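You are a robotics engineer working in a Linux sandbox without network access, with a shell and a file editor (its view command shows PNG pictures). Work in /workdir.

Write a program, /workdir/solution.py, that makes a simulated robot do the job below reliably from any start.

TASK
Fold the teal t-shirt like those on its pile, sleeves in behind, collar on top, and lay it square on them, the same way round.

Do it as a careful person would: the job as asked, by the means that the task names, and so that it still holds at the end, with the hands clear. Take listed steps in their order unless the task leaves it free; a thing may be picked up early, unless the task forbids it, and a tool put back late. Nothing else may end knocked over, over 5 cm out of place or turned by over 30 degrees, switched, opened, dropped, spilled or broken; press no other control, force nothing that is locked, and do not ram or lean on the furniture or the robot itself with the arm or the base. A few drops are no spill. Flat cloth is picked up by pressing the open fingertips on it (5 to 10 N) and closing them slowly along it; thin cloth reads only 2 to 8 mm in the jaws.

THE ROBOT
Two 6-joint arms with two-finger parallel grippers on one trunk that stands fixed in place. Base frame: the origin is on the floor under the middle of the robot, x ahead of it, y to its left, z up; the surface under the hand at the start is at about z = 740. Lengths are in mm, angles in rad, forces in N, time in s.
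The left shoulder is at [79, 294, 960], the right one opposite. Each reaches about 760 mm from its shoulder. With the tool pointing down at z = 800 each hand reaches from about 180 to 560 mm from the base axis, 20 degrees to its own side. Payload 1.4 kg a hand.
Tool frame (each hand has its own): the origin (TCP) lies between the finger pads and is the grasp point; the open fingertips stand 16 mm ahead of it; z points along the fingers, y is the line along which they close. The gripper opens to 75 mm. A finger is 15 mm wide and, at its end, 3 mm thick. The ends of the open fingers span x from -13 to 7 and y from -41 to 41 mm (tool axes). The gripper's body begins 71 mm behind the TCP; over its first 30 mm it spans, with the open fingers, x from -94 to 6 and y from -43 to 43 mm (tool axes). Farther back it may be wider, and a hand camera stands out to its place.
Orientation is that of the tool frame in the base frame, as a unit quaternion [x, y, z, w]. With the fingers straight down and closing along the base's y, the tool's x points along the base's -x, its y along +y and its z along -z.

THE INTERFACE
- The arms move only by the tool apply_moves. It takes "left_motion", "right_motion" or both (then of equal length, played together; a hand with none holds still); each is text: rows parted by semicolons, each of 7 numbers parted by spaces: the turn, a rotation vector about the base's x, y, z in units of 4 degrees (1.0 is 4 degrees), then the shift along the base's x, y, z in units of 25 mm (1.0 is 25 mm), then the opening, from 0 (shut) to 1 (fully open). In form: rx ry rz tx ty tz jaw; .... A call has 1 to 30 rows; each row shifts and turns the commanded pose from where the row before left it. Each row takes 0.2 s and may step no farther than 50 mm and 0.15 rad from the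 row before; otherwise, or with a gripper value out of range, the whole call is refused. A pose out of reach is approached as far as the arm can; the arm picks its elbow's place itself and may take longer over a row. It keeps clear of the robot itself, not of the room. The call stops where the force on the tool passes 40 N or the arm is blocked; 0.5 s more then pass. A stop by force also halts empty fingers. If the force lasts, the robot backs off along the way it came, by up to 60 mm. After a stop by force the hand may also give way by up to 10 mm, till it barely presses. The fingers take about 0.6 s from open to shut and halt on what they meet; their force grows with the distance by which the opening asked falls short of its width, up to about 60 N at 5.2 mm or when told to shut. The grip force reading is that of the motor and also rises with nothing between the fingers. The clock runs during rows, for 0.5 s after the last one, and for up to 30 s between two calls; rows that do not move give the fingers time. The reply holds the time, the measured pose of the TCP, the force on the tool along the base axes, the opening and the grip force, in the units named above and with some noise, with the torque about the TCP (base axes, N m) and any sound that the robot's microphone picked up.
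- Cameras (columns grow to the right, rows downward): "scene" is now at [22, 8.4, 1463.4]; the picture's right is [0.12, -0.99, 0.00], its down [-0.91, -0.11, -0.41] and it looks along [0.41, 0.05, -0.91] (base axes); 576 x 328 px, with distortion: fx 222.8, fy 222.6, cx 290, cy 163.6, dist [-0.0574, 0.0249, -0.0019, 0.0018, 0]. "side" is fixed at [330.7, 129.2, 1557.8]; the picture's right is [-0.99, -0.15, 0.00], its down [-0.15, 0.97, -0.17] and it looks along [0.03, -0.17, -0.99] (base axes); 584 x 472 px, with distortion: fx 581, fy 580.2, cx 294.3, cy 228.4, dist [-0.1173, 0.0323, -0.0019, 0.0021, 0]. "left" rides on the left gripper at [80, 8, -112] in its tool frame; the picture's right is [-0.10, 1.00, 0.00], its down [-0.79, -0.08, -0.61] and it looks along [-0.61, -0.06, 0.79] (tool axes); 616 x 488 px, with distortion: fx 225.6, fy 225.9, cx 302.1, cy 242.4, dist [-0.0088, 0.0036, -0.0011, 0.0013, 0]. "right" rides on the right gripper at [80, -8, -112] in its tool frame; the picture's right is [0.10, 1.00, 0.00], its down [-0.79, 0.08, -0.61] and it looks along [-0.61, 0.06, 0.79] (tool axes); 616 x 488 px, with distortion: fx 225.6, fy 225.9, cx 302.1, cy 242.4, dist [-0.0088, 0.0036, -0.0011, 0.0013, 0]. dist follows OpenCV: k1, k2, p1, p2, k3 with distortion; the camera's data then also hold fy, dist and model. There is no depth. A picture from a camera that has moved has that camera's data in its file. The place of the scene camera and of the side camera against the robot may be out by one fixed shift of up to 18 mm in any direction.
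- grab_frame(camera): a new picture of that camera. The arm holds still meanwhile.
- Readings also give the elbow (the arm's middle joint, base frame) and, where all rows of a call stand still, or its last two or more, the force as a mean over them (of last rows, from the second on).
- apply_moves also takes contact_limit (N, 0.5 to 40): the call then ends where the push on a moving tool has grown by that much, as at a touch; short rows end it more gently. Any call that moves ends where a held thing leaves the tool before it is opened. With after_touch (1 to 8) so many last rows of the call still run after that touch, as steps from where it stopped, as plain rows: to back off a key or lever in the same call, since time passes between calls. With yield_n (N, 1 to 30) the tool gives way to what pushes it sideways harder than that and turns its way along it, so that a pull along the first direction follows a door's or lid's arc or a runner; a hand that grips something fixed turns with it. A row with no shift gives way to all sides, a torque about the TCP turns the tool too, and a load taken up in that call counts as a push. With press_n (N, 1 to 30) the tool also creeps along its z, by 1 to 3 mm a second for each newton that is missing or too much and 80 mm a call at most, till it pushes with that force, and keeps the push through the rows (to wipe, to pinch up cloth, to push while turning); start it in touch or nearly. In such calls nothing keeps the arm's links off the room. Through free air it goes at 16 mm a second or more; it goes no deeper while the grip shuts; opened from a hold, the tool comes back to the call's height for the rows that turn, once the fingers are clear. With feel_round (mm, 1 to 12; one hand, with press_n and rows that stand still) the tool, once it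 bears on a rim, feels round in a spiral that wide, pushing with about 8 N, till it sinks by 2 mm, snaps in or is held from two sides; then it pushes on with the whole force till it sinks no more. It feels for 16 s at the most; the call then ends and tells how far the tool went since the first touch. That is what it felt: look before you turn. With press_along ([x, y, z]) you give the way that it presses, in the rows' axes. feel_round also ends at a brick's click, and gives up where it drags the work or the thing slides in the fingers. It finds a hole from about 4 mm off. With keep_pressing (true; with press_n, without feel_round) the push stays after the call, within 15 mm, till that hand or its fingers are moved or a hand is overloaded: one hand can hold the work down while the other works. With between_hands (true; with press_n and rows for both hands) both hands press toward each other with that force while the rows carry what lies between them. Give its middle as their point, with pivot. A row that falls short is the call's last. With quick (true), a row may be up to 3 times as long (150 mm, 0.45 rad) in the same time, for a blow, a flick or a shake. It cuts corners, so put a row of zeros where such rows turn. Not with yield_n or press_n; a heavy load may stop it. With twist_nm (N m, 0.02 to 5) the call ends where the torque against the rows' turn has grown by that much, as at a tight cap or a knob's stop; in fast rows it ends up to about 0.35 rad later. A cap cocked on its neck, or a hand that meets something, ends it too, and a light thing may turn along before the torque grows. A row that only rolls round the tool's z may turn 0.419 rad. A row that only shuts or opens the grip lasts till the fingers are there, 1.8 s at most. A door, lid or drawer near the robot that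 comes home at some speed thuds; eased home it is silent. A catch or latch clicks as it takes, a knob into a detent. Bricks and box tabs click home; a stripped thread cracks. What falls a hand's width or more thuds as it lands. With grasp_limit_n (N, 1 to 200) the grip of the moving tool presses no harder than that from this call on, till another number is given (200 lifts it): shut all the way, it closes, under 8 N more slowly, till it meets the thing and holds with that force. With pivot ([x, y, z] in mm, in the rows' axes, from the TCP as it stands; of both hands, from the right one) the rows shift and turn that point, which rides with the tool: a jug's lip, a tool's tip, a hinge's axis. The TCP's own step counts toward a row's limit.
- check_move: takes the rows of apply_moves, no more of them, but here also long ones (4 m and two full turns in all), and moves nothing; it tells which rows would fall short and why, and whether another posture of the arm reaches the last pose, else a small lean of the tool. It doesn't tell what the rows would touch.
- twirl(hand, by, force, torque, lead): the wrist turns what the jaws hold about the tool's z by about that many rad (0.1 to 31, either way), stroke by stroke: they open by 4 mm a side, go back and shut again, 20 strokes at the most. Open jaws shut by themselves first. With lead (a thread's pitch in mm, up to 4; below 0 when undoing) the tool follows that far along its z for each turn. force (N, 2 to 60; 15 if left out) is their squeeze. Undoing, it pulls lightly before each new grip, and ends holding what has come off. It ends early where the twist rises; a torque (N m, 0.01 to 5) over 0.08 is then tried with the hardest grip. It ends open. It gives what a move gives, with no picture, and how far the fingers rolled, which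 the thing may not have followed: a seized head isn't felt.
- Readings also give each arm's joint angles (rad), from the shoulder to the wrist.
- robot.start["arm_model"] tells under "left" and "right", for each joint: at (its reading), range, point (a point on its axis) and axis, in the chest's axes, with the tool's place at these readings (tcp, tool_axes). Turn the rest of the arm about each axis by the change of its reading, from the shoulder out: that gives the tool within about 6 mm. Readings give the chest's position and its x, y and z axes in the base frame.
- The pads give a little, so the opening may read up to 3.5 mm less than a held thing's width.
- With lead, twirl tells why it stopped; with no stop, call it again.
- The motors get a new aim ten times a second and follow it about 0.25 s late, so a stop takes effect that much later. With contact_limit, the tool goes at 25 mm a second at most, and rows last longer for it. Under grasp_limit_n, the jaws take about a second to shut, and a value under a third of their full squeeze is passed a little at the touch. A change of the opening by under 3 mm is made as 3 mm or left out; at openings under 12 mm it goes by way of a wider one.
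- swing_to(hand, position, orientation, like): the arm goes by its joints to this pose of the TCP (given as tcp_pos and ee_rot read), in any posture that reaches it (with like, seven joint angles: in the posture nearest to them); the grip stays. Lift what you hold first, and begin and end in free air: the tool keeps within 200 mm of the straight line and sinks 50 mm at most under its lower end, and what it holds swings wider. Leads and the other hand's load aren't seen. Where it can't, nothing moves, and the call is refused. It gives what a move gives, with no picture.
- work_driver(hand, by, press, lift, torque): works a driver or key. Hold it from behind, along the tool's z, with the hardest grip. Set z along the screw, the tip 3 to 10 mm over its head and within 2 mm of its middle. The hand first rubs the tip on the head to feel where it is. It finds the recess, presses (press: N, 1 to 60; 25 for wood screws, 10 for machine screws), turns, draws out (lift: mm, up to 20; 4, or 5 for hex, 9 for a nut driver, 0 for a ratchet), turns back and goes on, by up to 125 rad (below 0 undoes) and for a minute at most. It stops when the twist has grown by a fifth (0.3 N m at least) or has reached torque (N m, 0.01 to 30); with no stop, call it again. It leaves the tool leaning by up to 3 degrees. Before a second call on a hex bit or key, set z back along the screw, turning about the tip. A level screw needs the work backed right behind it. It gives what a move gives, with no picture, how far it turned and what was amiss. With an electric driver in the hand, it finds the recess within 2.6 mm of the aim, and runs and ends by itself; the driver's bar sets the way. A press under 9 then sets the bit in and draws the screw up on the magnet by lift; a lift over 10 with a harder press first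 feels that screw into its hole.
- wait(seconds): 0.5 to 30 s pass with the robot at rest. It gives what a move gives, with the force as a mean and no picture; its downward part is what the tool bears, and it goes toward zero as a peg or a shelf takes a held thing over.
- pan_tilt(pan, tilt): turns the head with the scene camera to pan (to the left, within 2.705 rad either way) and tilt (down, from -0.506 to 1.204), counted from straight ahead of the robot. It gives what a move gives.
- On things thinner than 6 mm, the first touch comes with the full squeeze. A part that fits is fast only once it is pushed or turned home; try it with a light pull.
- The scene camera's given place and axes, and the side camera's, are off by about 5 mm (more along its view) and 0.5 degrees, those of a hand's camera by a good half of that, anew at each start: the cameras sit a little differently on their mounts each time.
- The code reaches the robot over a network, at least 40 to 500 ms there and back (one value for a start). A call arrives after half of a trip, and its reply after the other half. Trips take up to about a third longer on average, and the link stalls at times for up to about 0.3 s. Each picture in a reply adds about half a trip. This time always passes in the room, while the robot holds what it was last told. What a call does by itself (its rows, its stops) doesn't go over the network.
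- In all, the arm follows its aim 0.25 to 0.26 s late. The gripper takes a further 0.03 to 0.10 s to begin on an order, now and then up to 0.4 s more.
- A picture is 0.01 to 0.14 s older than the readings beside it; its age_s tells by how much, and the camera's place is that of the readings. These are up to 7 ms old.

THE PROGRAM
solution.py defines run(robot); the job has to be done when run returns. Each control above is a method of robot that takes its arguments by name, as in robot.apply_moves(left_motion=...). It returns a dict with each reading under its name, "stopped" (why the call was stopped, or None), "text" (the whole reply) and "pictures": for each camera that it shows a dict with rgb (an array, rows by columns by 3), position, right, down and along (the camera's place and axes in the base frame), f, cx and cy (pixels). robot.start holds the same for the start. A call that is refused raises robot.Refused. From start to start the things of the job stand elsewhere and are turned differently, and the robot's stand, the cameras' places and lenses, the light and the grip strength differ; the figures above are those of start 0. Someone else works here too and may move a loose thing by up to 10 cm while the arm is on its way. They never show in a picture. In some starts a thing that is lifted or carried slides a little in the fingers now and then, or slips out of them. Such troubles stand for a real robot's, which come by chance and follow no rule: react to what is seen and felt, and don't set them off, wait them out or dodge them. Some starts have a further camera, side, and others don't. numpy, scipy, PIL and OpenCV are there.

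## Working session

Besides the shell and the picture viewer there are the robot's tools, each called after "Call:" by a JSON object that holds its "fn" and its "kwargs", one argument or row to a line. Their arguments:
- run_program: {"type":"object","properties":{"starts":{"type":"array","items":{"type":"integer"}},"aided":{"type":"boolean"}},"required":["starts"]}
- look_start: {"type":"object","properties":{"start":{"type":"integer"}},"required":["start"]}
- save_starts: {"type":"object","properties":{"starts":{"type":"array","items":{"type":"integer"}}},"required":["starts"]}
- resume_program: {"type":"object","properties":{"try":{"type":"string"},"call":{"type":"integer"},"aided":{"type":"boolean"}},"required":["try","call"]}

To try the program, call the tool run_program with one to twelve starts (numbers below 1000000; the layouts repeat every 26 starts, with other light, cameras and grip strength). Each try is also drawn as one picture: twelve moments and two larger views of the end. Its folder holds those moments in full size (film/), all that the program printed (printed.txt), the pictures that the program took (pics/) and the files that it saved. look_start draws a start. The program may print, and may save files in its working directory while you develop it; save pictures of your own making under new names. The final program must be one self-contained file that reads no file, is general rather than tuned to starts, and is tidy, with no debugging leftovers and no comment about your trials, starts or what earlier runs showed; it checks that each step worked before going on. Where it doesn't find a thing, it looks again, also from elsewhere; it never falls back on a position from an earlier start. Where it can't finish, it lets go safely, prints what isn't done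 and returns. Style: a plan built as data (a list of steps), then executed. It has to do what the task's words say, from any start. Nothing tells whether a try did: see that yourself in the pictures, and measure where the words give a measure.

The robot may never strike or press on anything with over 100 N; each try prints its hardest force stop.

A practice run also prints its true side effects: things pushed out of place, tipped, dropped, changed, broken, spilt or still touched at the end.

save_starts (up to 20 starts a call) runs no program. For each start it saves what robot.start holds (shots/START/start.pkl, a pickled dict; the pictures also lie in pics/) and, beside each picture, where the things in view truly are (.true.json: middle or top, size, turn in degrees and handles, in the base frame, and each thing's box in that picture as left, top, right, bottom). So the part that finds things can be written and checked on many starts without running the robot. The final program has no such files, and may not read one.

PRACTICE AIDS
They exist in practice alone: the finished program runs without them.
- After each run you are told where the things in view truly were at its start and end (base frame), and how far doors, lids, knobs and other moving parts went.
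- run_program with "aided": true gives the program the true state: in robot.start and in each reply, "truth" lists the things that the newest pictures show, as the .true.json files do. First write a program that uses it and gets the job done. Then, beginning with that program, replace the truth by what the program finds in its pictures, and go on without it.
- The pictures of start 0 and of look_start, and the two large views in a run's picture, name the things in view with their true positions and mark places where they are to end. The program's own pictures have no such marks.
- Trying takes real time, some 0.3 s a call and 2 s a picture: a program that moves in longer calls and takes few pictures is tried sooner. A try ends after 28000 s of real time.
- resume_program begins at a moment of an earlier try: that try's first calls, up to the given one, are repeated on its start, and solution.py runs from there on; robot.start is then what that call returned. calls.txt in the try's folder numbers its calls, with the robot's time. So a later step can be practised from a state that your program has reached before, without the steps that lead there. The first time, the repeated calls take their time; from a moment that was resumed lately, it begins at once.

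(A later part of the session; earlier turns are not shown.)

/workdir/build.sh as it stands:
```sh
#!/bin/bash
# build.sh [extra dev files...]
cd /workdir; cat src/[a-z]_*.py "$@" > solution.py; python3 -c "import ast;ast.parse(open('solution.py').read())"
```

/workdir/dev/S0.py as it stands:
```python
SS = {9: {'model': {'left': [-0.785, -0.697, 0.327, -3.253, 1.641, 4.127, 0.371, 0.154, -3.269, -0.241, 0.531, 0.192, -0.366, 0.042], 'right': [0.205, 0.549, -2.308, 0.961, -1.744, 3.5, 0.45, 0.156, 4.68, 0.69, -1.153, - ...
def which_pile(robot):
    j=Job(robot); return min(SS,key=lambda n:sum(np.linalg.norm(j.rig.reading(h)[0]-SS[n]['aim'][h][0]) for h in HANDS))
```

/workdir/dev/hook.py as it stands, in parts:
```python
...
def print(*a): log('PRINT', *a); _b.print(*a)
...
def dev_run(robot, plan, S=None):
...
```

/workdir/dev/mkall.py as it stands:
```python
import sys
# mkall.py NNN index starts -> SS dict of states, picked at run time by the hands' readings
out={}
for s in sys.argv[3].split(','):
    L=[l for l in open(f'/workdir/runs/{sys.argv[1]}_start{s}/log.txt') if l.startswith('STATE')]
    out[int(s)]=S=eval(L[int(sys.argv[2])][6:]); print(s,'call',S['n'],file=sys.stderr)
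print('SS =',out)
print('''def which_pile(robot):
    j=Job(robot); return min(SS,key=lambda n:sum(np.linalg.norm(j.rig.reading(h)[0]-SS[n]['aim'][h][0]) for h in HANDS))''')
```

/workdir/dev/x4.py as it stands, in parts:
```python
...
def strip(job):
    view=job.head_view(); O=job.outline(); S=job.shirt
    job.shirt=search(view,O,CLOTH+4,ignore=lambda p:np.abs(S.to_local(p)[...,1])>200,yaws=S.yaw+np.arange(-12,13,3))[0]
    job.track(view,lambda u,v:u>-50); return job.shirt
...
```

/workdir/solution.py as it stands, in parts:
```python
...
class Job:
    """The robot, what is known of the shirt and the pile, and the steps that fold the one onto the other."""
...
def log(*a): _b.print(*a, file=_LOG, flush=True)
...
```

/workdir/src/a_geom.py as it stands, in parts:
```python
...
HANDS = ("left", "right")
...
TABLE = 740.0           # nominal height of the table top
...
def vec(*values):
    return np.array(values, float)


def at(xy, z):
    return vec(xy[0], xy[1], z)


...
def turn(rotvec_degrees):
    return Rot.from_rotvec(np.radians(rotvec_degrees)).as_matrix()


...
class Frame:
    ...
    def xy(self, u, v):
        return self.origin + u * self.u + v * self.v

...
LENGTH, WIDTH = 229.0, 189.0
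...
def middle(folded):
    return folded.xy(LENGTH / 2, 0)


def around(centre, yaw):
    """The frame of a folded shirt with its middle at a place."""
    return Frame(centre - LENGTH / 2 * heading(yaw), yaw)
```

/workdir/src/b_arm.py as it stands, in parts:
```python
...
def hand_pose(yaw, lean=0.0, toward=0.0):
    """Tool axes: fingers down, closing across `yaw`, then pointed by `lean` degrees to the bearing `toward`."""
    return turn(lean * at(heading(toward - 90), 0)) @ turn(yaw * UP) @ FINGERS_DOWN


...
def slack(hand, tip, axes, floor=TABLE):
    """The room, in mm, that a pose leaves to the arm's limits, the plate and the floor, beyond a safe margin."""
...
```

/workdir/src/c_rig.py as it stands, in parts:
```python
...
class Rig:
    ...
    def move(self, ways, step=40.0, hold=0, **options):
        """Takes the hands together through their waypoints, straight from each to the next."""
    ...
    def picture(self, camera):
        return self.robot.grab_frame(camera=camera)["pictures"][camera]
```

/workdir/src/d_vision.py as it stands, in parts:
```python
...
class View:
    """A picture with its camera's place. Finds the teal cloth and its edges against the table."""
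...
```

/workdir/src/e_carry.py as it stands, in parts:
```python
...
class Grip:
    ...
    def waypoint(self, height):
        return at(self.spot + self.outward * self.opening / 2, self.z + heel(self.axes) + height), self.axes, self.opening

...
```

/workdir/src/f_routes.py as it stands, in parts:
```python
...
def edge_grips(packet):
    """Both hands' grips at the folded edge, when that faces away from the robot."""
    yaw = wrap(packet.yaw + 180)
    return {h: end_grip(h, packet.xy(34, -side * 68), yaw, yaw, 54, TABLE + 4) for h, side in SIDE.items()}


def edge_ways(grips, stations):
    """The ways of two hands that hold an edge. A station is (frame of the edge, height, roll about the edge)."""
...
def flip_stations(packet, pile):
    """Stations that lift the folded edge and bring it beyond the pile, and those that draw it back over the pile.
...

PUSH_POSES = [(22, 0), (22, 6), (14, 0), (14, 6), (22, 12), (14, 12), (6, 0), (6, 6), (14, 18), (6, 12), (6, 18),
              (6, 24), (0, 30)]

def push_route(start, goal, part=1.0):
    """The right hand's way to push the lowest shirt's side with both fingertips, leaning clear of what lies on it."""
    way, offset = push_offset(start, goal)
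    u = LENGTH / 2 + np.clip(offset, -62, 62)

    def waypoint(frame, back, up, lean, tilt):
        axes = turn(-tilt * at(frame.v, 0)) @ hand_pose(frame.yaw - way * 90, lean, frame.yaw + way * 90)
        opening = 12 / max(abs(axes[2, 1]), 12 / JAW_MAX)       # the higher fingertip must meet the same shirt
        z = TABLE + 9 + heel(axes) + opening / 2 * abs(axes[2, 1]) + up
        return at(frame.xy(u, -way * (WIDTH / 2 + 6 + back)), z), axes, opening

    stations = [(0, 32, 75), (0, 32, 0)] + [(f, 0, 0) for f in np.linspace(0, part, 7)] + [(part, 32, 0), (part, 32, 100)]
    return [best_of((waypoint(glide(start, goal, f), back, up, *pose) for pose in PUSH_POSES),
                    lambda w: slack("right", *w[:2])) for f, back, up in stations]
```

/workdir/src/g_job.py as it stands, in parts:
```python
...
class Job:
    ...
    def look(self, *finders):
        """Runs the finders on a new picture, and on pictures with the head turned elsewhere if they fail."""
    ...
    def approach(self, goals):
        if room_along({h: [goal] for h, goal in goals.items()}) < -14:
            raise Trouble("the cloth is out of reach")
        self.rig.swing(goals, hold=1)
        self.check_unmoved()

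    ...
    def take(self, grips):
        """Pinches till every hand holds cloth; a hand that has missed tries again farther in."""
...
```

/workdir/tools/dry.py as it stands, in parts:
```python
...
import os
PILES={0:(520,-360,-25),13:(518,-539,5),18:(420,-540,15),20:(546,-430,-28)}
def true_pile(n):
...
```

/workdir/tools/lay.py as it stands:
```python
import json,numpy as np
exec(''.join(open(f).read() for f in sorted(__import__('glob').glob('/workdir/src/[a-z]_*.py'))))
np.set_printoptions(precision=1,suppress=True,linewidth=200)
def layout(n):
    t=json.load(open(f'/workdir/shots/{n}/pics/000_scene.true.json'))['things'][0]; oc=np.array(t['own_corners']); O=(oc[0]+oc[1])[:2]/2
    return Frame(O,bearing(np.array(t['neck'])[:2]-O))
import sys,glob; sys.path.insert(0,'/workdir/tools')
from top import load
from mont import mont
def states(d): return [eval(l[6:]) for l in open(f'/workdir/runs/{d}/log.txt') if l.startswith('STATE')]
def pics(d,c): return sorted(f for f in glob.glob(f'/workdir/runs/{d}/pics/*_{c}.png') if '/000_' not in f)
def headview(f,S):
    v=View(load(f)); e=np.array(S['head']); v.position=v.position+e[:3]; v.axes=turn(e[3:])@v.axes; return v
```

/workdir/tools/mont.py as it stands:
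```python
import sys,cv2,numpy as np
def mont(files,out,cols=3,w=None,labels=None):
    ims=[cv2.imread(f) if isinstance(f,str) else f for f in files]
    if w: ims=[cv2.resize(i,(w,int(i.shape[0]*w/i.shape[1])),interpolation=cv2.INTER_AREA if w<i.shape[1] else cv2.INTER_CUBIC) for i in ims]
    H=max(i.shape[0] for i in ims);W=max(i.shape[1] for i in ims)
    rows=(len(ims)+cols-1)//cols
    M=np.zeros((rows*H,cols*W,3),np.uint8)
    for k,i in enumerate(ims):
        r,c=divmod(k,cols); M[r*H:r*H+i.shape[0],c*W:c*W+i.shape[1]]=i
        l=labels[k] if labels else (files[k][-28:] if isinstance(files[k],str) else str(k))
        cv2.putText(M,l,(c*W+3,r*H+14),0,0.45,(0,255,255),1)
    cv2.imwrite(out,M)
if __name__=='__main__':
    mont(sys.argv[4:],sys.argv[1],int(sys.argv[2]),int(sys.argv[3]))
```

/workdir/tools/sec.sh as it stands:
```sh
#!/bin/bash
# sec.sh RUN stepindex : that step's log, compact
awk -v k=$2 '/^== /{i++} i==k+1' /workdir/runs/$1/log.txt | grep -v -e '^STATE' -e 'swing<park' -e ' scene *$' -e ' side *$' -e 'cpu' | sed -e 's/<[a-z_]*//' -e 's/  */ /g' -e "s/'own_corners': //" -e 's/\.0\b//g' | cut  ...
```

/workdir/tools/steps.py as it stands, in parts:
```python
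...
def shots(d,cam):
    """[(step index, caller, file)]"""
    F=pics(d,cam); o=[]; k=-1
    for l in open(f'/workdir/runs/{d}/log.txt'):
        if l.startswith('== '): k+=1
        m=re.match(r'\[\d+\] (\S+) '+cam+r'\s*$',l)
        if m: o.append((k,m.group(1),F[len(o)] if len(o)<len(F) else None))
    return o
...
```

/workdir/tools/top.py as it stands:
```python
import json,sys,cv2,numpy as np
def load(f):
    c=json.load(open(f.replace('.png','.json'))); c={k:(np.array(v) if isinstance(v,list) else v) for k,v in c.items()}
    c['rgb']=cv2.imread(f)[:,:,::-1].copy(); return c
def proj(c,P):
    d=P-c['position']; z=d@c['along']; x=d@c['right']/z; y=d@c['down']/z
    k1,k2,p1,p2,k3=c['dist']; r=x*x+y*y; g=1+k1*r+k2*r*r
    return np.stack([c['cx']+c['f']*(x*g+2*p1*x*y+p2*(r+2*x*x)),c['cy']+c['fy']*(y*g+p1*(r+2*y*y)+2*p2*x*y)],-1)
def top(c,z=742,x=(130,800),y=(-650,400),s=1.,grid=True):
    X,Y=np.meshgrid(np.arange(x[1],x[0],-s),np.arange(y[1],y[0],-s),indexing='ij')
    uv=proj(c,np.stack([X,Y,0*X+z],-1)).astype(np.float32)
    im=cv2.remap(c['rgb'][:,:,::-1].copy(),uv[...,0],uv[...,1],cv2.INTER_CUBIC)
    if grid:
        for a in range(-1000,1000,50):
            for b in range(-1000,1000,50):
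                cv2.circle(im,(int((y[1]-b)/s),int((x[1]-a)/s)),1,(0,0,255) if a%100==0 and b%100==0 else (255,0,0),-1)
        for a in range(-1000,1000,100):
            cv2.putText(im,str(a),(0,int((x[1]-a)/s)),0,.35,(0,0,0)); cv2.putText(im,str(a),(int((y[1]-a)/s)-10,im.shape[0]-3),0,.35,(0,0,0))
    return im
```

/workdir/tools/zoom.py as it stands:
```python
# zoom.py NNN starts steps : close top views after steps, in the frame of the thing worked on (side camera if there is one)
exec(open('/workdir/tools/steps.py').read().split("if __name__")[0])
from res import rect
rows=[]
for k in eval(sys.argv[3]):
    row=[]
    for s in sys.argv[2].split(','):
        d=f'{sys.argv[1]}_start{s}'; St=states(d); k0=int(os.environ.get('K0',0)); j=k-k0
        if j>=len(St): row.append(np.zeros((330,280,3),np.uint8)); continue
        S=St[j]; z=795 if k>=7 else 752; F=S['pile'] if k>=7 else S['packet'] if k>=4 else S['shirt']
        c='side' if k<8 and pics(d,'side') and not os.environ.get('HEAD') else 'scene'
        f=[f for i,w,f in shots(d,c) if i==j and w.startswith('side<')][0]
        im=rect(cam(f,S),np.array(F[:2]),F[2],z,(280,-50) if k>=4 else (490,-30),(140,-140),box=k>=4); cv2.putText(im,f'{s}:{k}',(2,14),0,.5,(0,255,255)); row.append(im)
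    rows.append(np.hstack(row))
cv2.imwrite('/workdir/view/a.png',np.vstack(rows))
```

```bash
cd /workdir && grep -h "truth pile" runs/019_start13/log.txt | head -2; grep -h " est " runs/019_start13/log.txt runs/019_start20/log.txt | sed -n '2p;12p;13p' | cut -c1-150; grep -c . runs/019_start20/log.txt; grep -h "TROUBLE" runs/019_start*/log.txt; cat > /tmp/m.py <<'E'
exec(open('/workdir/tools/lay.py').read())
for P in (around(vec(530,-531),5),around(vec(530,-531),-5),around(vec(470,-565),-20),around(vec(534,-455),8)):
  for off in (30,0,-40):
    row=[]
    for lean,tilt in ((14,18),(6,24),(0,30),(6,36),(0,36),(6,44),(0,44),(6,52),(0,52),(-8,44)):
        axes = turn(-tilt * at(P.v, 0)) @ hand_pose(P.yaw - 90, lean, P.yaw + 90)
        row.append(round(min(slack('right',at(P.xy(LENGTH/2+off,-(WIDTH/2+6+28)),TABLE+15+up),axes) for up in (0,70))))
    print(middle(P),P.yaw,off,row)
E
python3 /tmp/m.py
```

```text
   truth pile [518.0, -539.0, 771.0] 5.0
   truth pile [530.0, -531.0, 750.0] 3.0
   est shirt [321. -90.] 12; pile [ 514. -540.] 2; base [ 528. -539.] 0 
   est shirt [360. 137.] -19; pile [ 573. -435.] -26; base [ 588. -436.] -29 
   est shirt [379. 105.] -18; pile [ 573. -435.] -26; base [ 588. -436.] -29 
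111
TROUBLE the left hand cannot get to its place
TROUBLE the left hand cannot get to its place
TROUBLE the left hand cannot get to its place
[ 530. -531.] 5.0 30 [-133, -88, -49, -55, -32, -34, -11, -15, 9, 18]
[ 530. -531.] 5.0 0 [-115, -70, -32, -38, -15, -23, 6, 0, 17, 25]
[ 530. -531.] 5.0 -40 [-92, -48, -10, -23, 6, 0, 23, 14, 17, 25]
[ 530. -531.] -5.0 30 [-100, -56, -23, -23, 2, 6, 23, 14, 17, 25]
[ 530. -531.] -5.0 0 [-79, -35, 4, 3, 23, 21, 23, 14, 17, 25]
[ 530. -531.] -5.0 -40 [-52, -8, 31, 26, 28, 21, 23, 14, 17, 25]
[ 470. -565.] -20.0 30 [-38, 5, 32, 26, 28, 21, 23, 14, 17, 25]
[ 470. -565.] -20.0 0 [-15, 28, 32, 26, 28, 21, 23, 14, 17, 25]
[ 470. -565.] -20.0 -40 [14, 32, 32, 26, 28, 21, 23, 14, 17, 25]
[ 534. -455.] 8.0 30 [-93, -49, -10, -14, 8, 9, 23, 14, 17, 25]
[ 534. -455.] 8.0 0 [-74, -30, 9, 4, 27, 21, 23, 14, 17, 25]
[ 534. -455.] 8.0 -40 [-50, -6, 32, 26, 28, 21, 23, 14, 17, 25]
```

```bash
cd /workdir && python3 - <<'E'
s=open('src/f_routes.py').read()
a=s.index("PUSH_POSES = ["); b=s.index("def push_route")
s=s[:a]+'''# Degrees by which a pushing hand leans away from the pile, and tilts along its side to reach farther; best first.
PUSH_POSES = sorted(((lean, tilt) for lean in (22, 14, 7, 1) for tilt in range(0, 58, 7)), key=lambda p: p[1] - 0.5 * p[0])


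'''+s[b:]
open('src/f_routes.py','w').write(s)
E
sed -i 's/13:(518,-539,5)/13:(530,-531,3)/; s/20:(546,-430,-28)/20:(585,-436,-29)/' tools/dry.py; python3 tools/dry.py 1 2 12 13 18 20 23 | cut -d'|' -f1,7- ; ./build.sh dev/hook.py
```

```text
 1 |1 555 (350 -164 3|p1.0 o-22 w75) |-2 57  |-0 271 (403 -489 21|p1.0 o-1 w75)
 2 |3 556 (365 -162 3|p0.4 o-3 w33)(365 -162 3|p1.0 o-3 w75) |0 62  |15 275 (441 -503 15|p1.0 o-9 w75)
12 |0 561 (410 -162 3|p0.4 o31 w49)(440 -162 3|p1.0 o19 w75) |0 72  |3 335 (463 -567 -18|p1.0 o-11 w75)
13 |0 561 (410 -162 3|p0.4 o25 w17)(440 -162 3|p1.0 o12 w75) |0 72  |8 333 (530 -531 3|p1.0 o-17 w75)
18 |2 557 (380 -162 3|p0.4 o-8 w33)(365 -162 3|p1.0 o-2 w75) |0 62  |13 279 (420 -540 10|p1.0 o-5 w75)
20 |0 563 (440 -162 3|p0.4 o97 w33)(440 -162 3|p1.0 o97 w75) |0 72  |1 294 (585 -436 -29|p1.0 o-66 w75)
23 |1 561 (440 -162 3|p0.4 o11 w25)(440 -162 3|p1.0 o11 w75) |0 72  |7 333 (523 -467 10|p1.0 o-17 w75)
```

Call:
{"fn": "run_program", "kwargs": {
  "starts": [9,3,6,13,20,1],
  "aided": true
}}

```text
start 9: the program ran to its end; ended at 321 s after 174 calls; force stops 0; side effects: tee pile was pushed out of place; picture: runs/025_start9/film.png
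truly, at the start (base frame, mm): teal t-shirt middle [490.0, 33.0, 742.0], its own corners (two of the hem, then the upper outer ends) [[254.0, -126.0, 742.0], [264.0, 207.0, 742.0], [613.0, 282.0, 743.0], [597.0, -223.0, 743.0]], the middle of its top edge [693.0, 27.0, 742.0], 100% lying open; folded teal t-shirt middle [423.0, -406.0, 771.0], turned -117.0 degrees; folded teal t-shirt middle [432.0, -403.0, 750.0], turned -119.0 degrees
truly, at the end (base frame, mm): teal t-shirt middle [368.0, -364.0, 797.0], its own corners (two of the hem, then the upper outer ends) [[472.0, -360.0, 787.0], [405.0, -411.0, 787.0], [426.0, -363.0, 800.0], [379.0, -434.0, 800.0]], the middle of its top edge [459.0, -416.0, 764.0], 27% lying open; folded teal t-shirt middle [353.0, -352.0, 771.0], turned -119.0 degrees; folded teal t-shirt middle [355.0, -351.0, 750.0], turned -125.0 degrees
FAILED slide the pile back

start 3: the program ran to its end; ended at 269 s after 141 calls; force stops 1, the hardest at 40 N; side effects: none; picture: runs/025_start3/film.png
truly, at the start (base frame, mm): teal t-shirt middle [425.0, -92.0, 742.0], its own corners (two of the hem, then the upper outer ends) [[214.0, -284.0, 742.0], [176.0, 47.0, 742.0], [511.0, 171.0, 743.0], [568.0, -330.0, 743.0]], the middle of its top edge [627.0, -69.0, 742.0], 100% lying open; folded teal t-shirt middle [382.0, -457.0, 771.0], turned -67.0 degrees; folded teal t-shirt middle [390.0, -450.0, 750.0], turned -69.0 degrees
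truly, at the end (base frame, mm): teal t-shirt middle [400.0, -448.0, 795.0], its own corners (two of the hem, then the upper outer ends) [[478.0, -350.0, 790.0], [469.0, -469.0, 795.0], [433.0, -383.0, 796.0], [432.0, -505.0, 803.0]], the middle of its top edge [517.0, -454.0, 776.0], 27% lying open; folded teal t-shirt middle [390.0, -436.0, 771.0], turned -73.0 degrees; folded teal t-shirt middle [404.0, -437.0, 750.0], turned -74.0 degrees

start 6: the program ran to its end; ended at 84 s after 58 calls; force stops 0; side effects: none; picture: runs/025_start6/film.png
truly, at the start (base frame, mm): teal t-shirt middle [426.0, 129.0, 742.0], its own corners (two of the hem, then the upper outer ends) [[173.0, -2.0, 742.0], [221.0, 328.0, 742.0], [577.0, 362.0, 743.0], [503.0, -137.0, 743.0]], the middle of its top edge [627.0, 99.0, 742.0], 100% lying open; folded teal t-shirt middle [424.0, -302.0, 771.0], turned -109.0 degrees; folded teal t-shirt middle [434.0, -300.0, 750.0], turned -112.0 degrees
truly, at the end (base frame, mm): teal t-shirt middle [426.0, 129.0, 742.0], its own corners (two of the hem, then the upper outer ends) [[173.0, -2.0, 742.0], [221.0, 328.0, 742.0], [577.0, 362.0, 743.0], [503.0, -137.0, 743.0]], the middle of its top edge [627.0, 99.0, 742.0], 100% lying open; folded teal t-shirt middle [424.0, -302.0, 771.0], turned -109.0 degrees; folded teal t-shirt middle [434.0, -300.0, 750.0], turned -112.0 degrees
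draw the shirt within reach: something has been moved
draw the shirt within reach: something has been moved
draw the shirt within reach: something has been moved
draw the shirt within reach: something has been moved
FAILED draw the shirt within reach

start 13: the program ran to its end; ended at 453 s after 198 calls; force stops 1, the hardest at 40 N; side effects: none; picture: runs/025_start13/film.png
truly, at the start (base frame, mm): teal t-shirt middle [536.0, -44.0, 742.0], its own corners (two of the hem, then the upper outer ends) [[347.0, -257.0, 742.0], [273.0, 67.0, 742.0], [592.0, 228.0, 743.0], [704.0, -264.0, 743.0]], the middle of its top edge [734.0, 1.0, 742.0], 100% lying open
truly, at the end (base frame, mm): teal t-shirt middle [558.0, -521.0, 793.0], its own corners (two of the hem, then the upper outer ends) [[638.0, -458.0, 774.0], [636.0, -572.0, 782.0], [609.0, -489.0, 798.0], [591.0, -582.0, 806.0]], the middle of its top edge [655.0, -525.0, 756.0], 27% lying open; folded teal t-shirt middle [521.0, -529.0, 771.0], turned -92.0 degrees; folded teal t-shirt middle [539.0, -529.0, 750.0], turned -92.0 degrees

start 20: the program ran to its end; ended at 226 s after 140 calls; force stops 0; side effects: tee pile was pushed out of place; tee pile was pushed out of place; picture: runs/025_start20/film.png
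truly, at the start (base frame, mm): teal t-shirt middle [591.0, 49.0, 742.0], its own corners (two of the hem, then the upper outer ends) [[317.0, -33.0, 742.0], [426.0, 282.0, 742.0], [782.0, 250.0, 743.0], [617.0, -227.0, 743.0]], the middle of its top edge [782.0, -17.0, 742.0], 100% lying open
truly, at the end (base frame, mm): teal t-shirt middle [417.0, 89.0, 752.0], its own corners (two of the hem, then the upper outer ends) [[354.0, 181.0, 774.0], [347.0, -8.0, 742.0], [380.0, 132.0, 754.0], [362.0, 37.0, 752.0]], the middle of its top edge [298.0, 116.0, 742.0], 28% lying open
slide the pile within reach: the cloth is out of reach
slide the pile within reach: the cloth is out of reach
FAILED slide the pile within reach

start 1: the program ran to its end; ended at 231 s after 135 calls; force stops 1, the hardest at 40 N; side effects: none; picture: runs/025_start1/film.png
truly, at the start (base frame, mm): teal t-shirt middle [485.0, -4.0, 742.0], its own corners (two of the hem, then the upper outer ends) [[277.0, -199.0, 742.0], [234.0, 131.0, 742.0], [567.0, 261.0, 743.0], [631.0, -240.0, 743.0]], the middle of its top edge [686.0, 22.0, 742.0], 100% lying open; folded teal t-shirt middle [403.0, -489.0, 771.0], turned -59.0 degrees; folded teal t-shirt middle [408.0, -484.0, 750.0], turned -62.0 degrees
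truly, at the end (base frame, mm): teal t-shirt middle [398.0, -478.0, 798.0], its own corners (two of the hem, then the upper outer ends) [[481.0, -405.0, 783.0], [464.0, -486.0, 787.0], [420.0, -415.0, 798.0], [459.0, -518.0, 795.0]], the middle of its top edge [508.0, -436.0, 782.0], 27% lying open; folded teal t-shirt middle [400.0, -469.0, 771.0], turned -72.0 degrees; folded teal t-shirt middle [410.0, -472.0, 750.0], turned -72.0 degrees
```

```bash
cd /workdir && cat > tools/brief.sh <<'E'
#!/bin/bash
# brief.sh RUN [from step] : one line per check, plus stops and prints
awk -v k=${2:-0} '/^== /{i++} i>k' /workdir/runs/$1/log.txt | awk '
/^== /{print; last=""} /done\?/{d=$2; getline; sub(/^ +est /,""); gsub(/\. +/," "); gsub(/\.\]/,"]"); gsub(/\[ +/,"["); if(i>0||1){sub(/shirt [^;]*; packet/,"packet"); sub(/; home.*/,"")} printf "  %s %s", d, $0; pend=1; next}
/truth pile/{if(pend) printf " T%s%s %d", $3,$4,$6; next} /truth \{/{next} {if(pend){print ""; pend=0}}
/STOP|PRINT|FAILED|>>|Error/{print "  " substr($0,1,150)}' | sed 's/\.0,/,/g'
E
chmod +x tools/brief.sh; for s in 9 3 13 1 20; do echo "#$s"; tools/brief.sh 025_start$s 5 | grep -v "lay the\|turn the"; done; python3 tools/zoom.py 025 9,3,13,1 '[4,5,7]'; python3 -c "
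import cv2;i=cv2.imread('/workdir/view/a.png');cv2.imwrite('/workdir/view/a.png',cv2.resize(i,None,fx=.8,fy=.8,interpolation=cv2.INTER_AREA))"
```

```text
#9
  False packet [495 26] 1; pile [424 -403] -28; base [437 -405] -30 T[423,-406, -27 T[432,-403, -29
  True packet [528 62] -194; pile [424 -403] -28; base [437 -405] -30 T[423,-406, -27 T[432,-403, -29
== slide the pile within reach
  False packet [528 62] -194; pile [424 -403] -28; base [437 -405] -30 T[423,-406, -27 T[432,-403, -29
  False packet [528 62] -194; pile [473 -191] -10; base [498 -165] 2
  True packet [525 48] -199; pile [452 -125] -18; base [445 -162] -30
  False packet [525 48] -199; pile [452 -125] -18; base [445 -162] -30
  True packet [525 48] -199; pile [452 -125] -18; base [445 -162] -30
== slide the pile back
  False packet [525 48] -199; pile [465 -122] -12; base [445 -160] -28
  False packet [525 48] -199; pile [363 -357] -26; base [361 -347] -33 T[352,-348, -27 T[355,-347, -33
  False packet [525 48] -199; pile [363 -359] -27; base [361 -349] -34 T[352,-350, -28 T[355,-349, -34
  False packet [525 48] -199; pile [362 -359] -27; base [362 -349] -34 T[352,-350, -28 T[355,-349, -34
  False packet [525 48] -199; pile [362 -360] -27; base [362 -350] -34 T[353,-352, -29 T[355,-351, -35
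  False packet [525 48] -199; pile [361 -360] -27; base [361 -350] -34 T[353,-352, -29 T[355,-351, -35
  False packet [525 48] -199; pile [363 -361] -28; base [361 -350] -34 T[353,-352, -29 T[355,-351, -35
  FAILED
#3
  False packet [470 -10] -3; pile [381 -456] 21; base [385 -453] 19 T[382,-457, 23 T[390,-450, 21
  True packet [525 63] -185; pile [381 -456] 21; base [385 -453] 19 T[382,-457, 23 T[390,-450, 21
== slide the pile within reach
  False packet [526 62] -185; pile [381 -456] 21; base [385 -453] 19 T[382,-457, 23 T[390,-450, 21
  [109] push_pile<fetch_pile  t=198 |r30 [ 358 -364  761] e[ 13 -77   8] F[-0  0  1] w74.9 g0 A4 q[-0.51, 0.7, 0, 1.87, 0.8, 1.26, 0.86] want[-0.32, 0
  True packet [526 66] -186; pile [351 -267] 8; base [360 -272] 9 T[353,-268, 9 T[367,-276, 7
  False packet [526 66] -186; pile [351 -267] 8; base [360 -272] 9 T[353,-268, 9 T[367,-276, 7
  True packet [526 66] -186; pile [351 -267] 8; base [360 -272] 9 T[353,-268, 9 T[367,-276, 7
== slide the pile back
  False packet [526 66] -186; pile [365 -281] 9; base [360 -273] 9 T[353,-268, 9 T[367,-276, 7
  True packet [526 66] -186; pile [411 -465] 13; base [399 -442] 15 T[390,-436, 17 T[404,-437, 16
#13
  False packet [522 7] -9; pile [514 -540] 2; base [528 -540] 0 T[518,-539, 5 T[530,-531, 3
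  True packet [517 107] -170; pile [514 -540] 2; base [528 -540] 0 T[518,-539, 5 T[530,-531, 3
== slide the pile within reach
  False packet [517 106] -170; pile [514 -541] 2; base [528 -540] 0 T[518,-539, 5 T[530,-531, 3
  False packet [517 106] -170; pile [507 -395] -2; base [524 -402] -4 T[508,-394, 1 T[519,-404, -4
  True packet [517 106] -170; pile [489 -136] 5; base [507 -136] 4
  False packet [517 106] -170; pile [489 -136] 5; base [507 -136] 4
  True packet [517 106] -170; pile [489 -136] 5; base [507 -136] 4
== slide the pile back
  False packet [517 106] -170; pile [511 -119] 9; base [495 -128] 8
  [171] push_pile<return_pile  t=379 |r9 [ 537 -392  757] e[ 7 47  3] F[-1 -0  1] w74.5 g0 STOP stopped in row 7 (right hand): the force on the tool pas
  False packet [517 106] -170; pile [552 -471] 4; base [536 -484] -1 T[522,-480, 1 T[542,-477, 1
  False packet [517 106] -170; pile [534 -535] -8; base [587 -533] -3 T[522,-528, -2 T[540,-528, -2
  False packet [517 106] -170; pile [534 -535] -8; base [587 -533] -3 T[522,-528, -2 T[539,-529, -2
  True packet [517 106] -170; pile [550 -521] 2; base [534 -533] -4 T[521,-529, -2 T[539,-529, -2
#1
  False packet [476 -20] 11; pile [389 -491] 28; base [390 -490] 26 T[403,-489, 31 T[408,-484, 28
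  True packet [507 68] -183; pile [389 -491] 28; base [390 -490] 26 T[403,-489, 31 T[408,-484, 28
== slide the pile within reach
  False packet [507 68] -183; pile [389 -491] 28; base [390 -489] 26 T[403,-489, 31 T[408,-484, 28
  [100] push_pile<fetch_pile  t=161 |r30 [ 351 -399  761] e[  14 -111    5] F[ 3 -2  5] w74.9 g0 A7 q[-0.58, 0.75, 0, 1.76, 0.85, 1.28, 0.73] want[-0.
  True packet [507 68] -183; pile [338 -295] 12; base [347 -302] 13 T[353,-295, 14 T[363,-306, 14
  False packet [507 68] -183; pile [338 -295] 12; base [347 -302] 13 T[353,-295, 14 T[363,-306, 14
  True packet [507 68] -183; pile [338 -295] 12; base [347 -302] 13 T[353,-295, 14 T[363,-306, 14
== slide the pile back
  False packet [507 68] -183; pile [352 -304] 20; base [347 -303] 12 T[353,-295, 14 T[363,-306, 14
  True packet [507 68] -183; pile [403 -488] 27; base [395 -479] 16 T[400,-469, 18 T[410,-472, 18
#20
  False packet [477 24] 8; pile [573 -434] -27; base [588 -436] -29
  True packet [527 76] -190; pile [573 -434] -27; base [588 -436] -29
== slide the pile within reach
  False packet [527 76] -190; pile [573 -434] -27; base [588 -436] -29
  False packet [527 76] -190; pile [590 -323] -18; base [601 -331] -29
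  False packet [527 76] -190; pile [601 -256] -20; base [608 -268] -36
  False packet [527 76] -190; pile [603 -140] -5; base [597 -195] -30
  False packet [527 75] -190; pile [592 -95] -7; base [583 -147] -33
  PRINT slide the pile within reach: the cloth is out of reach
  False packet [527 75] -190; pile [592 -95] -7; base [583 -147] -33
  PRINT slide the pile within reach: the cloth is out of reach
  False packet [527 75] -190; pile [592 -95] -7; base [583 -147] -33
  FAILED
```

View /workdir/view/a.png

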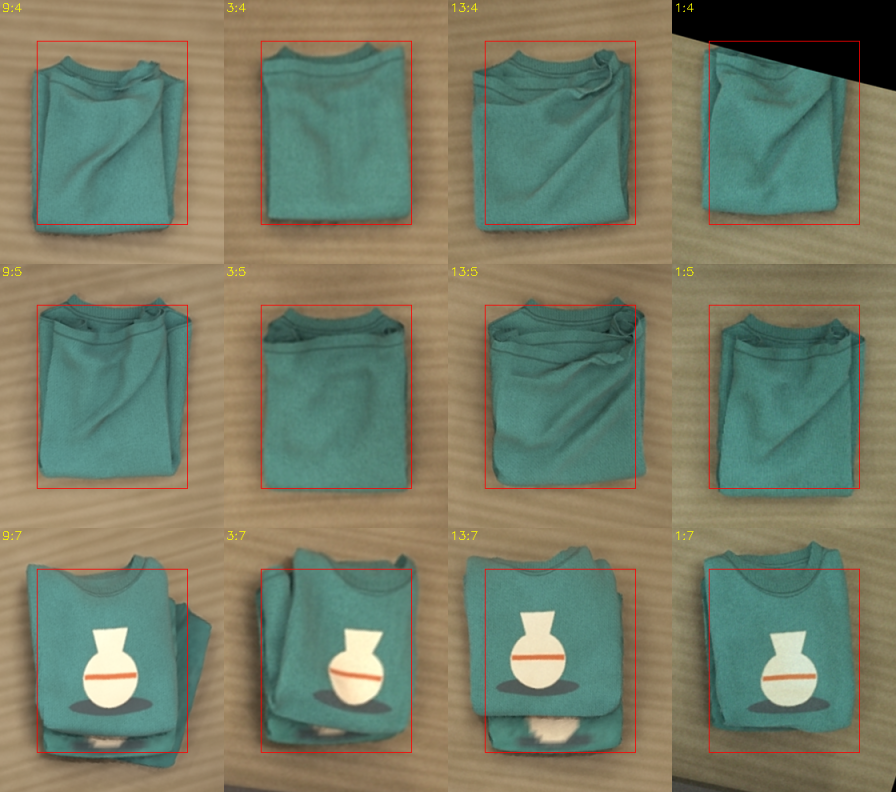

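```bash
cd /workdir && for s in 9 3 13 1; do echo "#$s"; grep -h "push_pile" runs/025_start$s/log.txt | grep -v "swing\|head_view" | head -${N:-6} | sed -e 's/push_pile<//' -e 's/  */ /g' | cut -c1-150; done; grep -h -o "STOP.*" runs/025_start{3,1,13}/log.txt | cut -c1-420;  grep -h "want" runs/025_start{3,1}/log.txt | grep -o "A[0-9]* q.*" | cut -c1-130
```

```text
#9
[99] fetch_pile t=153 |r4 [ 398 -536 755] e[ 1 -1 1] F[0 0 1] w75.1 g0
[100] fetch_pile t=159 |r27 [ 490 -260 760] e[-1 -1 6] F[ 2 -6 10] w74.8 g0
[101] fetch_pile t=161 |r6 [ 496 -291 852] e[ 3 0 -2] F[ 3 -1 -1] w75.1 g0
[106] fetch_pile t=170 |r5 [ 566 -297 757] e[ 2 -1 5] F[ 1 -2 6] w74.8 g0
[107] fetch_pile t=174 |r15 [ 493 -254 764] e[22 0 10] F[ 5 -4 10] w74.5 g0 A5 q[-0.17, 0.76, 0.0, 1.76, 0.53, 1.11, 1.53] want[-0.16, 0.77, 1.77, 0.6
[108] fetch_pile t=176 |r6 [ 466 -286 852] e[ 1 -1 -2] F[ 1 -0 0] w75.1 g0
#3
[108] fetch_pile t=193 |r4 [ 418 -581 750] e[2 1 1] F[-1 -0 1] w74.9 g0
[109] fetch_pile t=198 |r30 [ 358 -364 761] e[ 13 -77 8] F[-0 0 1] w74.9 g0 A4 q[-0.51, 0.7, 0.0, 1.87, 0.8, 1.26, 0.86] want[-0.32, 0.59, 2.13, 0.58,
[110] fetch_pile t=200 |r6 [ 369 -394 856] e[ 2 1 -2] F[ 0 0 -1] w74.9 g0
[134] return_pile t=253 |r4 [ 340 -139 749] e[-3 2 -5] F[-1 1 0] w74.9 g0
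[135] return_pile t=258 |r21 [ 352 -353 748] e[-4 3 -6] F[ 1 1 -1] w74.9 g0
[136] return_pile t=260 |r7 [ 341 -326 847] e[-4 1 -7] F[-1 -0 -1] w74.9 g0
#13
[130] fetch_pile t=271 |r4 [ 550 -671 755] e[-0 2 -0] F[-0 1 1] w16.0 g0
[131] fetch_pile t=276 |r21 [ 523 -498 756] e[ 10 -18 7] F[-2 -7 15] w74.9 g0 A4 q[-0.46, 1.13, 0.0, 0.92, 1.03, 1.6, 1.11] want[-0.45, 1.14, 0.93, 1.
[132] fetch_pile t=278 |r6 [ 514 -513 854] e[-0 -1 -2] F[-3 1 -0] w50.0 g0
[137] fetch_pile t=289 |r4 [ 539 -535 757] e[ 1 1 -0] F[ 2 -0 0] w50.0 g0
[138] fetch_pile t=296 |r27 [ 505 -238 756] e[ 6 -1 2] F[ 3 -6 7] w75.1 g0
[139] fetch_pile t=298 |r6 [ 501 -268 851] e[ 1 1 -3] F[-1 0 -1] w75.1 g0
#1
[99] fetch_pile t=156 |r4 [ 430 -614 756] e[0 3 1] F[ 1 -1 -0] w49.9 g0
[100] fetch_pile t=161 |r30 [ 351 -399 761] e[ 14 -111 5] F[ 3 -2 5] w74.9 g0 A7 q[-0.58, 0.75, 0.0, 1.76, 0.85, 1.28, 0.73] want[-0.34, 0.56, 2.17, 0
[101] fetch_pile t=163 |r6 [ 367 -428 865] e[ 2 -1 -1] F[ 2 -0 -1] w74.9 g0
[128] return_pile t=216 |r4 [ 317 -172 749] e[-1 2 -5] F[0 1 2] w74.9 g0
[129] return_pile t=221 |r21 [ 353 -391 747] e[-2 4 -7] F[-1 1 0] w74.9 g0
[130] return_pile t=222 |r6 [ 342 -363 845] e[-1 3 -9] F[ 1 0 -1] w74.9 g0
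STOP stopped in row 25 (right hand): the force on the tool passed its limit at 40 N (the readings are from after the stop); the commanded pose is now the measured one
STOP stopped in row 23 (right hand): the force on the tool passed its limit at 40 N (the readings are from after the stop); the commanded pose is now the measured one
STOP stopped in row 7 (right hand): the force on the tool passed its limit at 40 N (the readings are from after the stop); the commanded pose is now the measured one
A4 q[-0.51, 0.7, 0.0, 1.87, 0.8, 1.26, 0.86] want[-0.32, 0.59, 2.13, 0.58, 0.36, 1.12] STOP stopped in row 25 (right hand): the fo
A3 q[0.3, 0.92, 0.0, 1.34, 0.71, 1.16, -1.36] want[-0.3, 0.9, 1.34, 0.79, -0.4, 1.36] |r8 [497   7 747] e[10  6 -9] F[ 2 -0  8] w6
A7 q[-0.58, 0.75, 0.0, 1.76, 0.85, 1.28, 0.73] want[-0.34, 0.56, 2.17, 0.53, 0.38, 1.1] STOP stopped in row 23 (right hand): the f
```

```bash
cd /workdir && cat > /tmp/v.py <<'E'
exec(open('/workdir/tools/steps.py').read().split("if __name__")[0])
ims=[]
for s in (9,3,13,1):
    f=[f for k,w,f in shots(f'025_start{s}','scene') if w=='head_view<lay_on_pile'][0]
    ims.append(cv2.resize(cv2.imread(f)[50:210,240:380],None,fx=1.6,fy=1.6,interpolation=cv2.INTER_CUBIC))
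L=[f for k,w,f in shots('025_start6','scene') if k==1]
a,b=View(load(L[0])),View(load(L[1])); m=(b.teal>0)&(cv2.erode(a.wood.astype(np.uint8),np.ones((5,5)))>0); print(m.sum(),np.argwhere(m).mean(0))
i=cv2.imread(L[1]); i[m]=(0,0,255); j=cv2.imread(L[0]); 
cv2.imwrite('/workdir/view/a.png',np.vstack([np.hstack(ims),np.hstack([j[30:260,40:488],i[30:260,40:488]])]))
E
python3 /tmp/v.py; tools/sec.sh 025_start3 7 170 | grep -v "truth\| est "
```

```text
165 [116.8 569.7]
== lay the shirt on the pile
 done? False
[116] swing t=212 |l24 [525 134 812] e[-0 -0 -5] F[-0 1 0] w54.2 g0 |r24 [512 2 815] e[-0 3 -2] F[-3 -1 -1] w54 g0
[118] pinch t=213 |l1 [526 134 775] e[ 0 -0 -4] F[-0 -0 1] w54.2 g0 |r1 [511 2 779] e[-1 2 0] F[0 0 1] w54 g0
[119] pinch t=215 |l2 [526 134 752] e[ 0 -1 -4] F[ 0 -0 1] w54.2 g0 |r2 [509 0 755] e[-2 1 -1] F[-3 -2 0] w54 g0
[120] pinch t=216 |l4 [526 133 747] e[ 0 -2 -9] F[1 0 6] w54.2 g0 |r4 [510 1 746] e[ -2 2 -10] F[-2 -2 7] w54 g0
[121] pinch t=219 |l8 [514 131 748] e[13 -6 -8] F[0 1 7] w1.9 g54 A3 q[0.3, 0.92, 0, 1.34, 0.71, 1.16, -1.36] want[-0.3, 0.9, 1.34, 0.79, -0.4, 1.36] |r8 [497 7 747] e[10
[122] carry t=226 |l30 [ 549 -173 869] e[-1 -1 -6] F[-2 2 -0] w1.9 g53 |r30 [ 565 -306 870] e[-4 3 -5] F[-2 1 -0] w6.5 g11
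[124] lay_on_pile t=232 |l27 [ 271 -213 801] e[ 3 -4 -3] F[0 1 1] w1.9 g53 |r27 [ 287 -341 799] e[ 1 5 -5] F[2 1 3] w6.5 g12
[125] let_go t=234 |l1 [ 268 -211 798] e[ 0 -3 -6] F[ 1 -3 0] w36 g0 |r1 [ 283 -341 799] e[-3 5 -5] F[0 1 1] w36.5 g0
[126] let_go t=236 |l9 [ 235 -213 882] e[ 1 -0 -7] F[ 0 -2 -0] w36 g0 |r9 [ 250 -348 882] e[-3 2 -7] F[ 1 1 -1] w36.5 g0
 done? True
```

View /workdir/view/a.png

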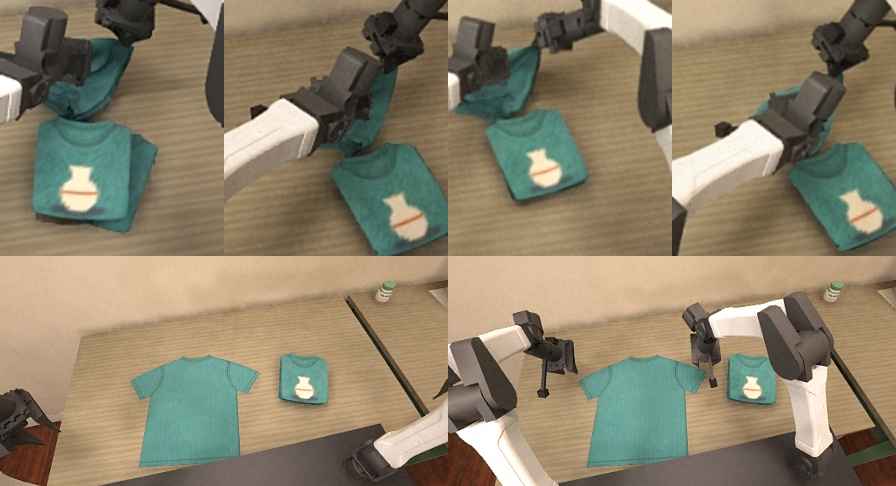

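```bash
cd /workdir && cat > tools/widths.py <<'E'
import sys,re,glob,collections
W=collections.defaultdict(list)
for r in sys.argv[1:]:
  for f in sorted(glob.glob(f'/workdir/runs/{r}_start*/log.txt')):
    for l in open(f):
        if l.startswith('== '): k=l[3:].strip()[:16]
        if 'pinch<' in l:
            w=re.findall(r'\|[lr]8 .*? w([\d.]+)',l)
            if w: W[k].append('/'.join(w))
for k,v in W.items(): print(k,':',' '.join(v))
E
python3 tools/widths.py 019 025; tools/sec.sh 025_start13 4 170 | grep -v "truth\| est "
```

```text
draw the shirt w : 0.0/3.2 1.9/1.9 0.0/0.0 1.9/1.9 2.0/2.2 2.0/2.3 3.8/3.4 2.5/2.3 2.6/2.6
fold the left si : 1.8 1.1 1.1 2.6 1.9 1.4 1.8 1.4 0.0 0.0 2.3 2.0 2.9 1.4
fold the right s : 2.5 1.6 2.3 1.9 1.7 2.3 1.3 2.5 2.0 2.9 1.4
fold the hem up  : 3.8/3.8 3.9/3.8 4.3/4.1 4.8/2.6 4.4/4.1 4.6/3.2 3.1/5.2 2.2/5.6 2.0/4.5 3.1/3.1 2.9/4.1
turn the folded  : 44.3 4.8 7.4 6.6 5.5 7.5 2.3 5.6 6.0 7.5
lay the shirt on : 8.1/7.2 7.4/7.0 2.3/2.9 2.1/5.7 0.0/1.6 7.0 1.9/6.7 5.5/6.7
== fold the hem up to the collar
 done? False
[96] swing t=193 |l23 [298 85 813] e[ 1 1 -3] F[-0 1 1] w40.3 g0 |r23 [289 -56 811] e[ 1 1 -5] F[-1 -0 -0] w39.6 g0
[98] pinch t=195 |l2 [297 84 776] e[ 1 0 -2] F[-0 -0 2] w40.3 g0 |r2 [288 -56 773] e[ 1 0 -4] F[-1 1 0] w39.6 g0
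[99] pinch t=197 |l3 [298 83 753] e[ 2 -0 -2] F[-0 1 2] w40.3 g0 |r3 [289 -56 751] e[ 1 1 -3] F[-1 -0 5] w39.4 g0
[100] pinch t=199 |l4 [299 83 751] e[ 2 -0 -4] F[-1 0 8] w40.1 g0 |r4 [288 -56 751] e[ 1 1 -4] F[-1 -2 8] w39.4 g0
[101] pinch t=202 |l8 [311 82 749] e[-4 -0 -7] F[-2 1 8] w2.2 g55 |r8 [303 -54 751] e[-2 4 -4] F[-2 -1 7] w5.6 g11
[102] carry t=207 |l20 [673 51 772] e[ 3 -2 6] F[-1 -1 3] w2.2 g56 |r20 [660 -88 767] e[-0 1 1] F[-0 0 1] w5 g9
[103] let_go t=208 |l1 [682 48 781] e[13 -5 15] F[-2 0 4] w36 g0 A4 q[0.4, 1.18, 0, 1.04, 0.16, 1.38, -1.34] want[-0.4, 1.18, 1.05, 0.21, -0.19, 1.33] |r1 [661 -88 767] e
[104] let_go t=211 |l9 [705 51 848] e[-0 1 -3] F[ 2 -2 -1] w36.2 g0 |r9 [696 -90 848] e[ 0 1 -3] F[ 2 0 -0] w36 g0
 done? True
```

```bash
cd /workdir && python3 dev/mkall.py 025 6 3,1,13,9 > dev/S0.py; cat > dev/x9.py <<'E'
def lay_x(self):
    rig=self.rig
    self.look(self.find_packet, self.find_pile)
    grips = edge_grips(self.packet)
    so,sb=flip_stations(self.packet, self.pile)
    out, back = (edge_ways(grips, stations) for stations in (so,sb))
    self.approach({h: g.waypoint(70) for h, g in grips.items()})
    p0=rig.play; n=[0]
    def play(rows,**o):
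        if len(next(iter(rows.values())))==8 and 'press_n' in o:
            for h in rows: rig.picture(h)
        return p0(rows,**o)
    rig.play=play
    self.take(grips)
    for h in HANDS: rig.picture(h)
    rig.move({h:w[:2] for h,w in out.items()},step=16)
    for h in HANDS: rig.picture(h)
    self.laid=True
def run(robot):
    n=which_pile(robot); dev_run(robot,[Step('lay',Job.is_laid,lay_x,(),1)],SS[n])
E
./build.sh dev/hook.py dev/S0.py dev/x9.py
```

```text
3 call 112
1 call 103
13 call 141
9 call 110
```

Call:
{"fn": "resume_program", "kwargs": {
  "try": "025_start3",
  "call": 112,
  "aided": true
}}

```text
start 3: the program ran to its end; ended at 225 s after 17 calls; force stops 1, the hardest at 40 N; side effects: tee pile was pushed out of place; clay tee is still touched; picture: runs/026_start3/film.png
truly, at the start (base frame, mm): teal t-shirt middle [425.0, -92.0, 742.0], its own corners (two of the hem, then the upper outer ends) [[214.0, -284.0, 742.0], [176.0, 47.0, 742.0], [511.0, 171.0, 743.0], [568.0, -330.0, 743.0]], the middle of its top edge [627.0, -69.0, 742.0], 100% lying open; folded teal t-shirt middle [382.0, -457.0, 771.0], turned -67.0 degrees; folded teal t-shirt middle [390.0, -450.0, 750.0], turned -69.0 degrees
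truly, at the end (base frame, mm): teal t-shirt middle [447.0, 62.0, 769.0], its own corners (two of the hem, then the upper outer ends) [[359.0, 130.0, 767.0], [362.0, -6.0, 759.0], [424.0, 132.0, 746.0], [428.0, 0.0, 753.0]], the middle of its top edge [338.0, 59.0, 742.0], 22% lying open; folded teal t-shirt middle [353.0, -268.0, 771.0], turned -81.0 degrees; folded teal t-shirt middle [367.0, -276.0, 750.0], turned -83.0 degrees
```

```bash
cd /workdir && d=$(ls -d runs/*_start3 | tail -1); tools/sec.sh ${d#runs/} 0 170 | grep "pinch\|lay_x t"; python3 - $d <<'E'
import sys,glob,cv2,numpy as np
rows=[]
for h in ('left','right'):
    F=sorted(f for f in glob.glob(sys.argv[1]+f'/pics/*_{h}.png') if '/000_' not in f)
    rows.append(np.hstack([cv2.resize(cv2.imread(f)[150:330,205:405],None,fx=1.5,fy=1.5,interpolation=cv2.INTER_CUBIC) for f in F[-3:]]))
cv2.imwrite('view/a.png',np.vstack(rows))
E
```

```text
[116] pinch t=212 |l1 [525 133 775] e[-0 -1 -4] F[0 1 1] w54.2 g0 |r1 [511 1 779] e[-1 2 0] F[0 1 1] w54 g0
[117] pinch t=213 |l2 [525 133 752] e[-0 -1 -4] F[0 0 1] w54.2 g0 |r2 [510 1 755] e[-2 2 -1] F[ 0 -1 1] w54 g0
[118] pinch t=214 |l4 [526 133 747] e[ 0 -2 -8] F[ 1 -1 6] w54.2 g0 |r4 [510 1 746] e[ -2 2 -10] F[-0 -0 5] w54 g0
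[119] pinch left
[120] pinch right
[121] pinch t=218 |l8 [510 132 748] e[ 9 -5 -8] F[2 1 8] w6.7 g9 |r8 [496 8 746] e[ 9 6 -10] F[ 2 -2 9] w6.5 g12
[124] lay_x t=221 |l6 [506 136 819] e[ 0 -3 -6] F[-1 0 -1] w3.8 g58 |r6 [505 3 819] e[-2 2 -6] F[-3 -1 -0] w6.2 g10
```

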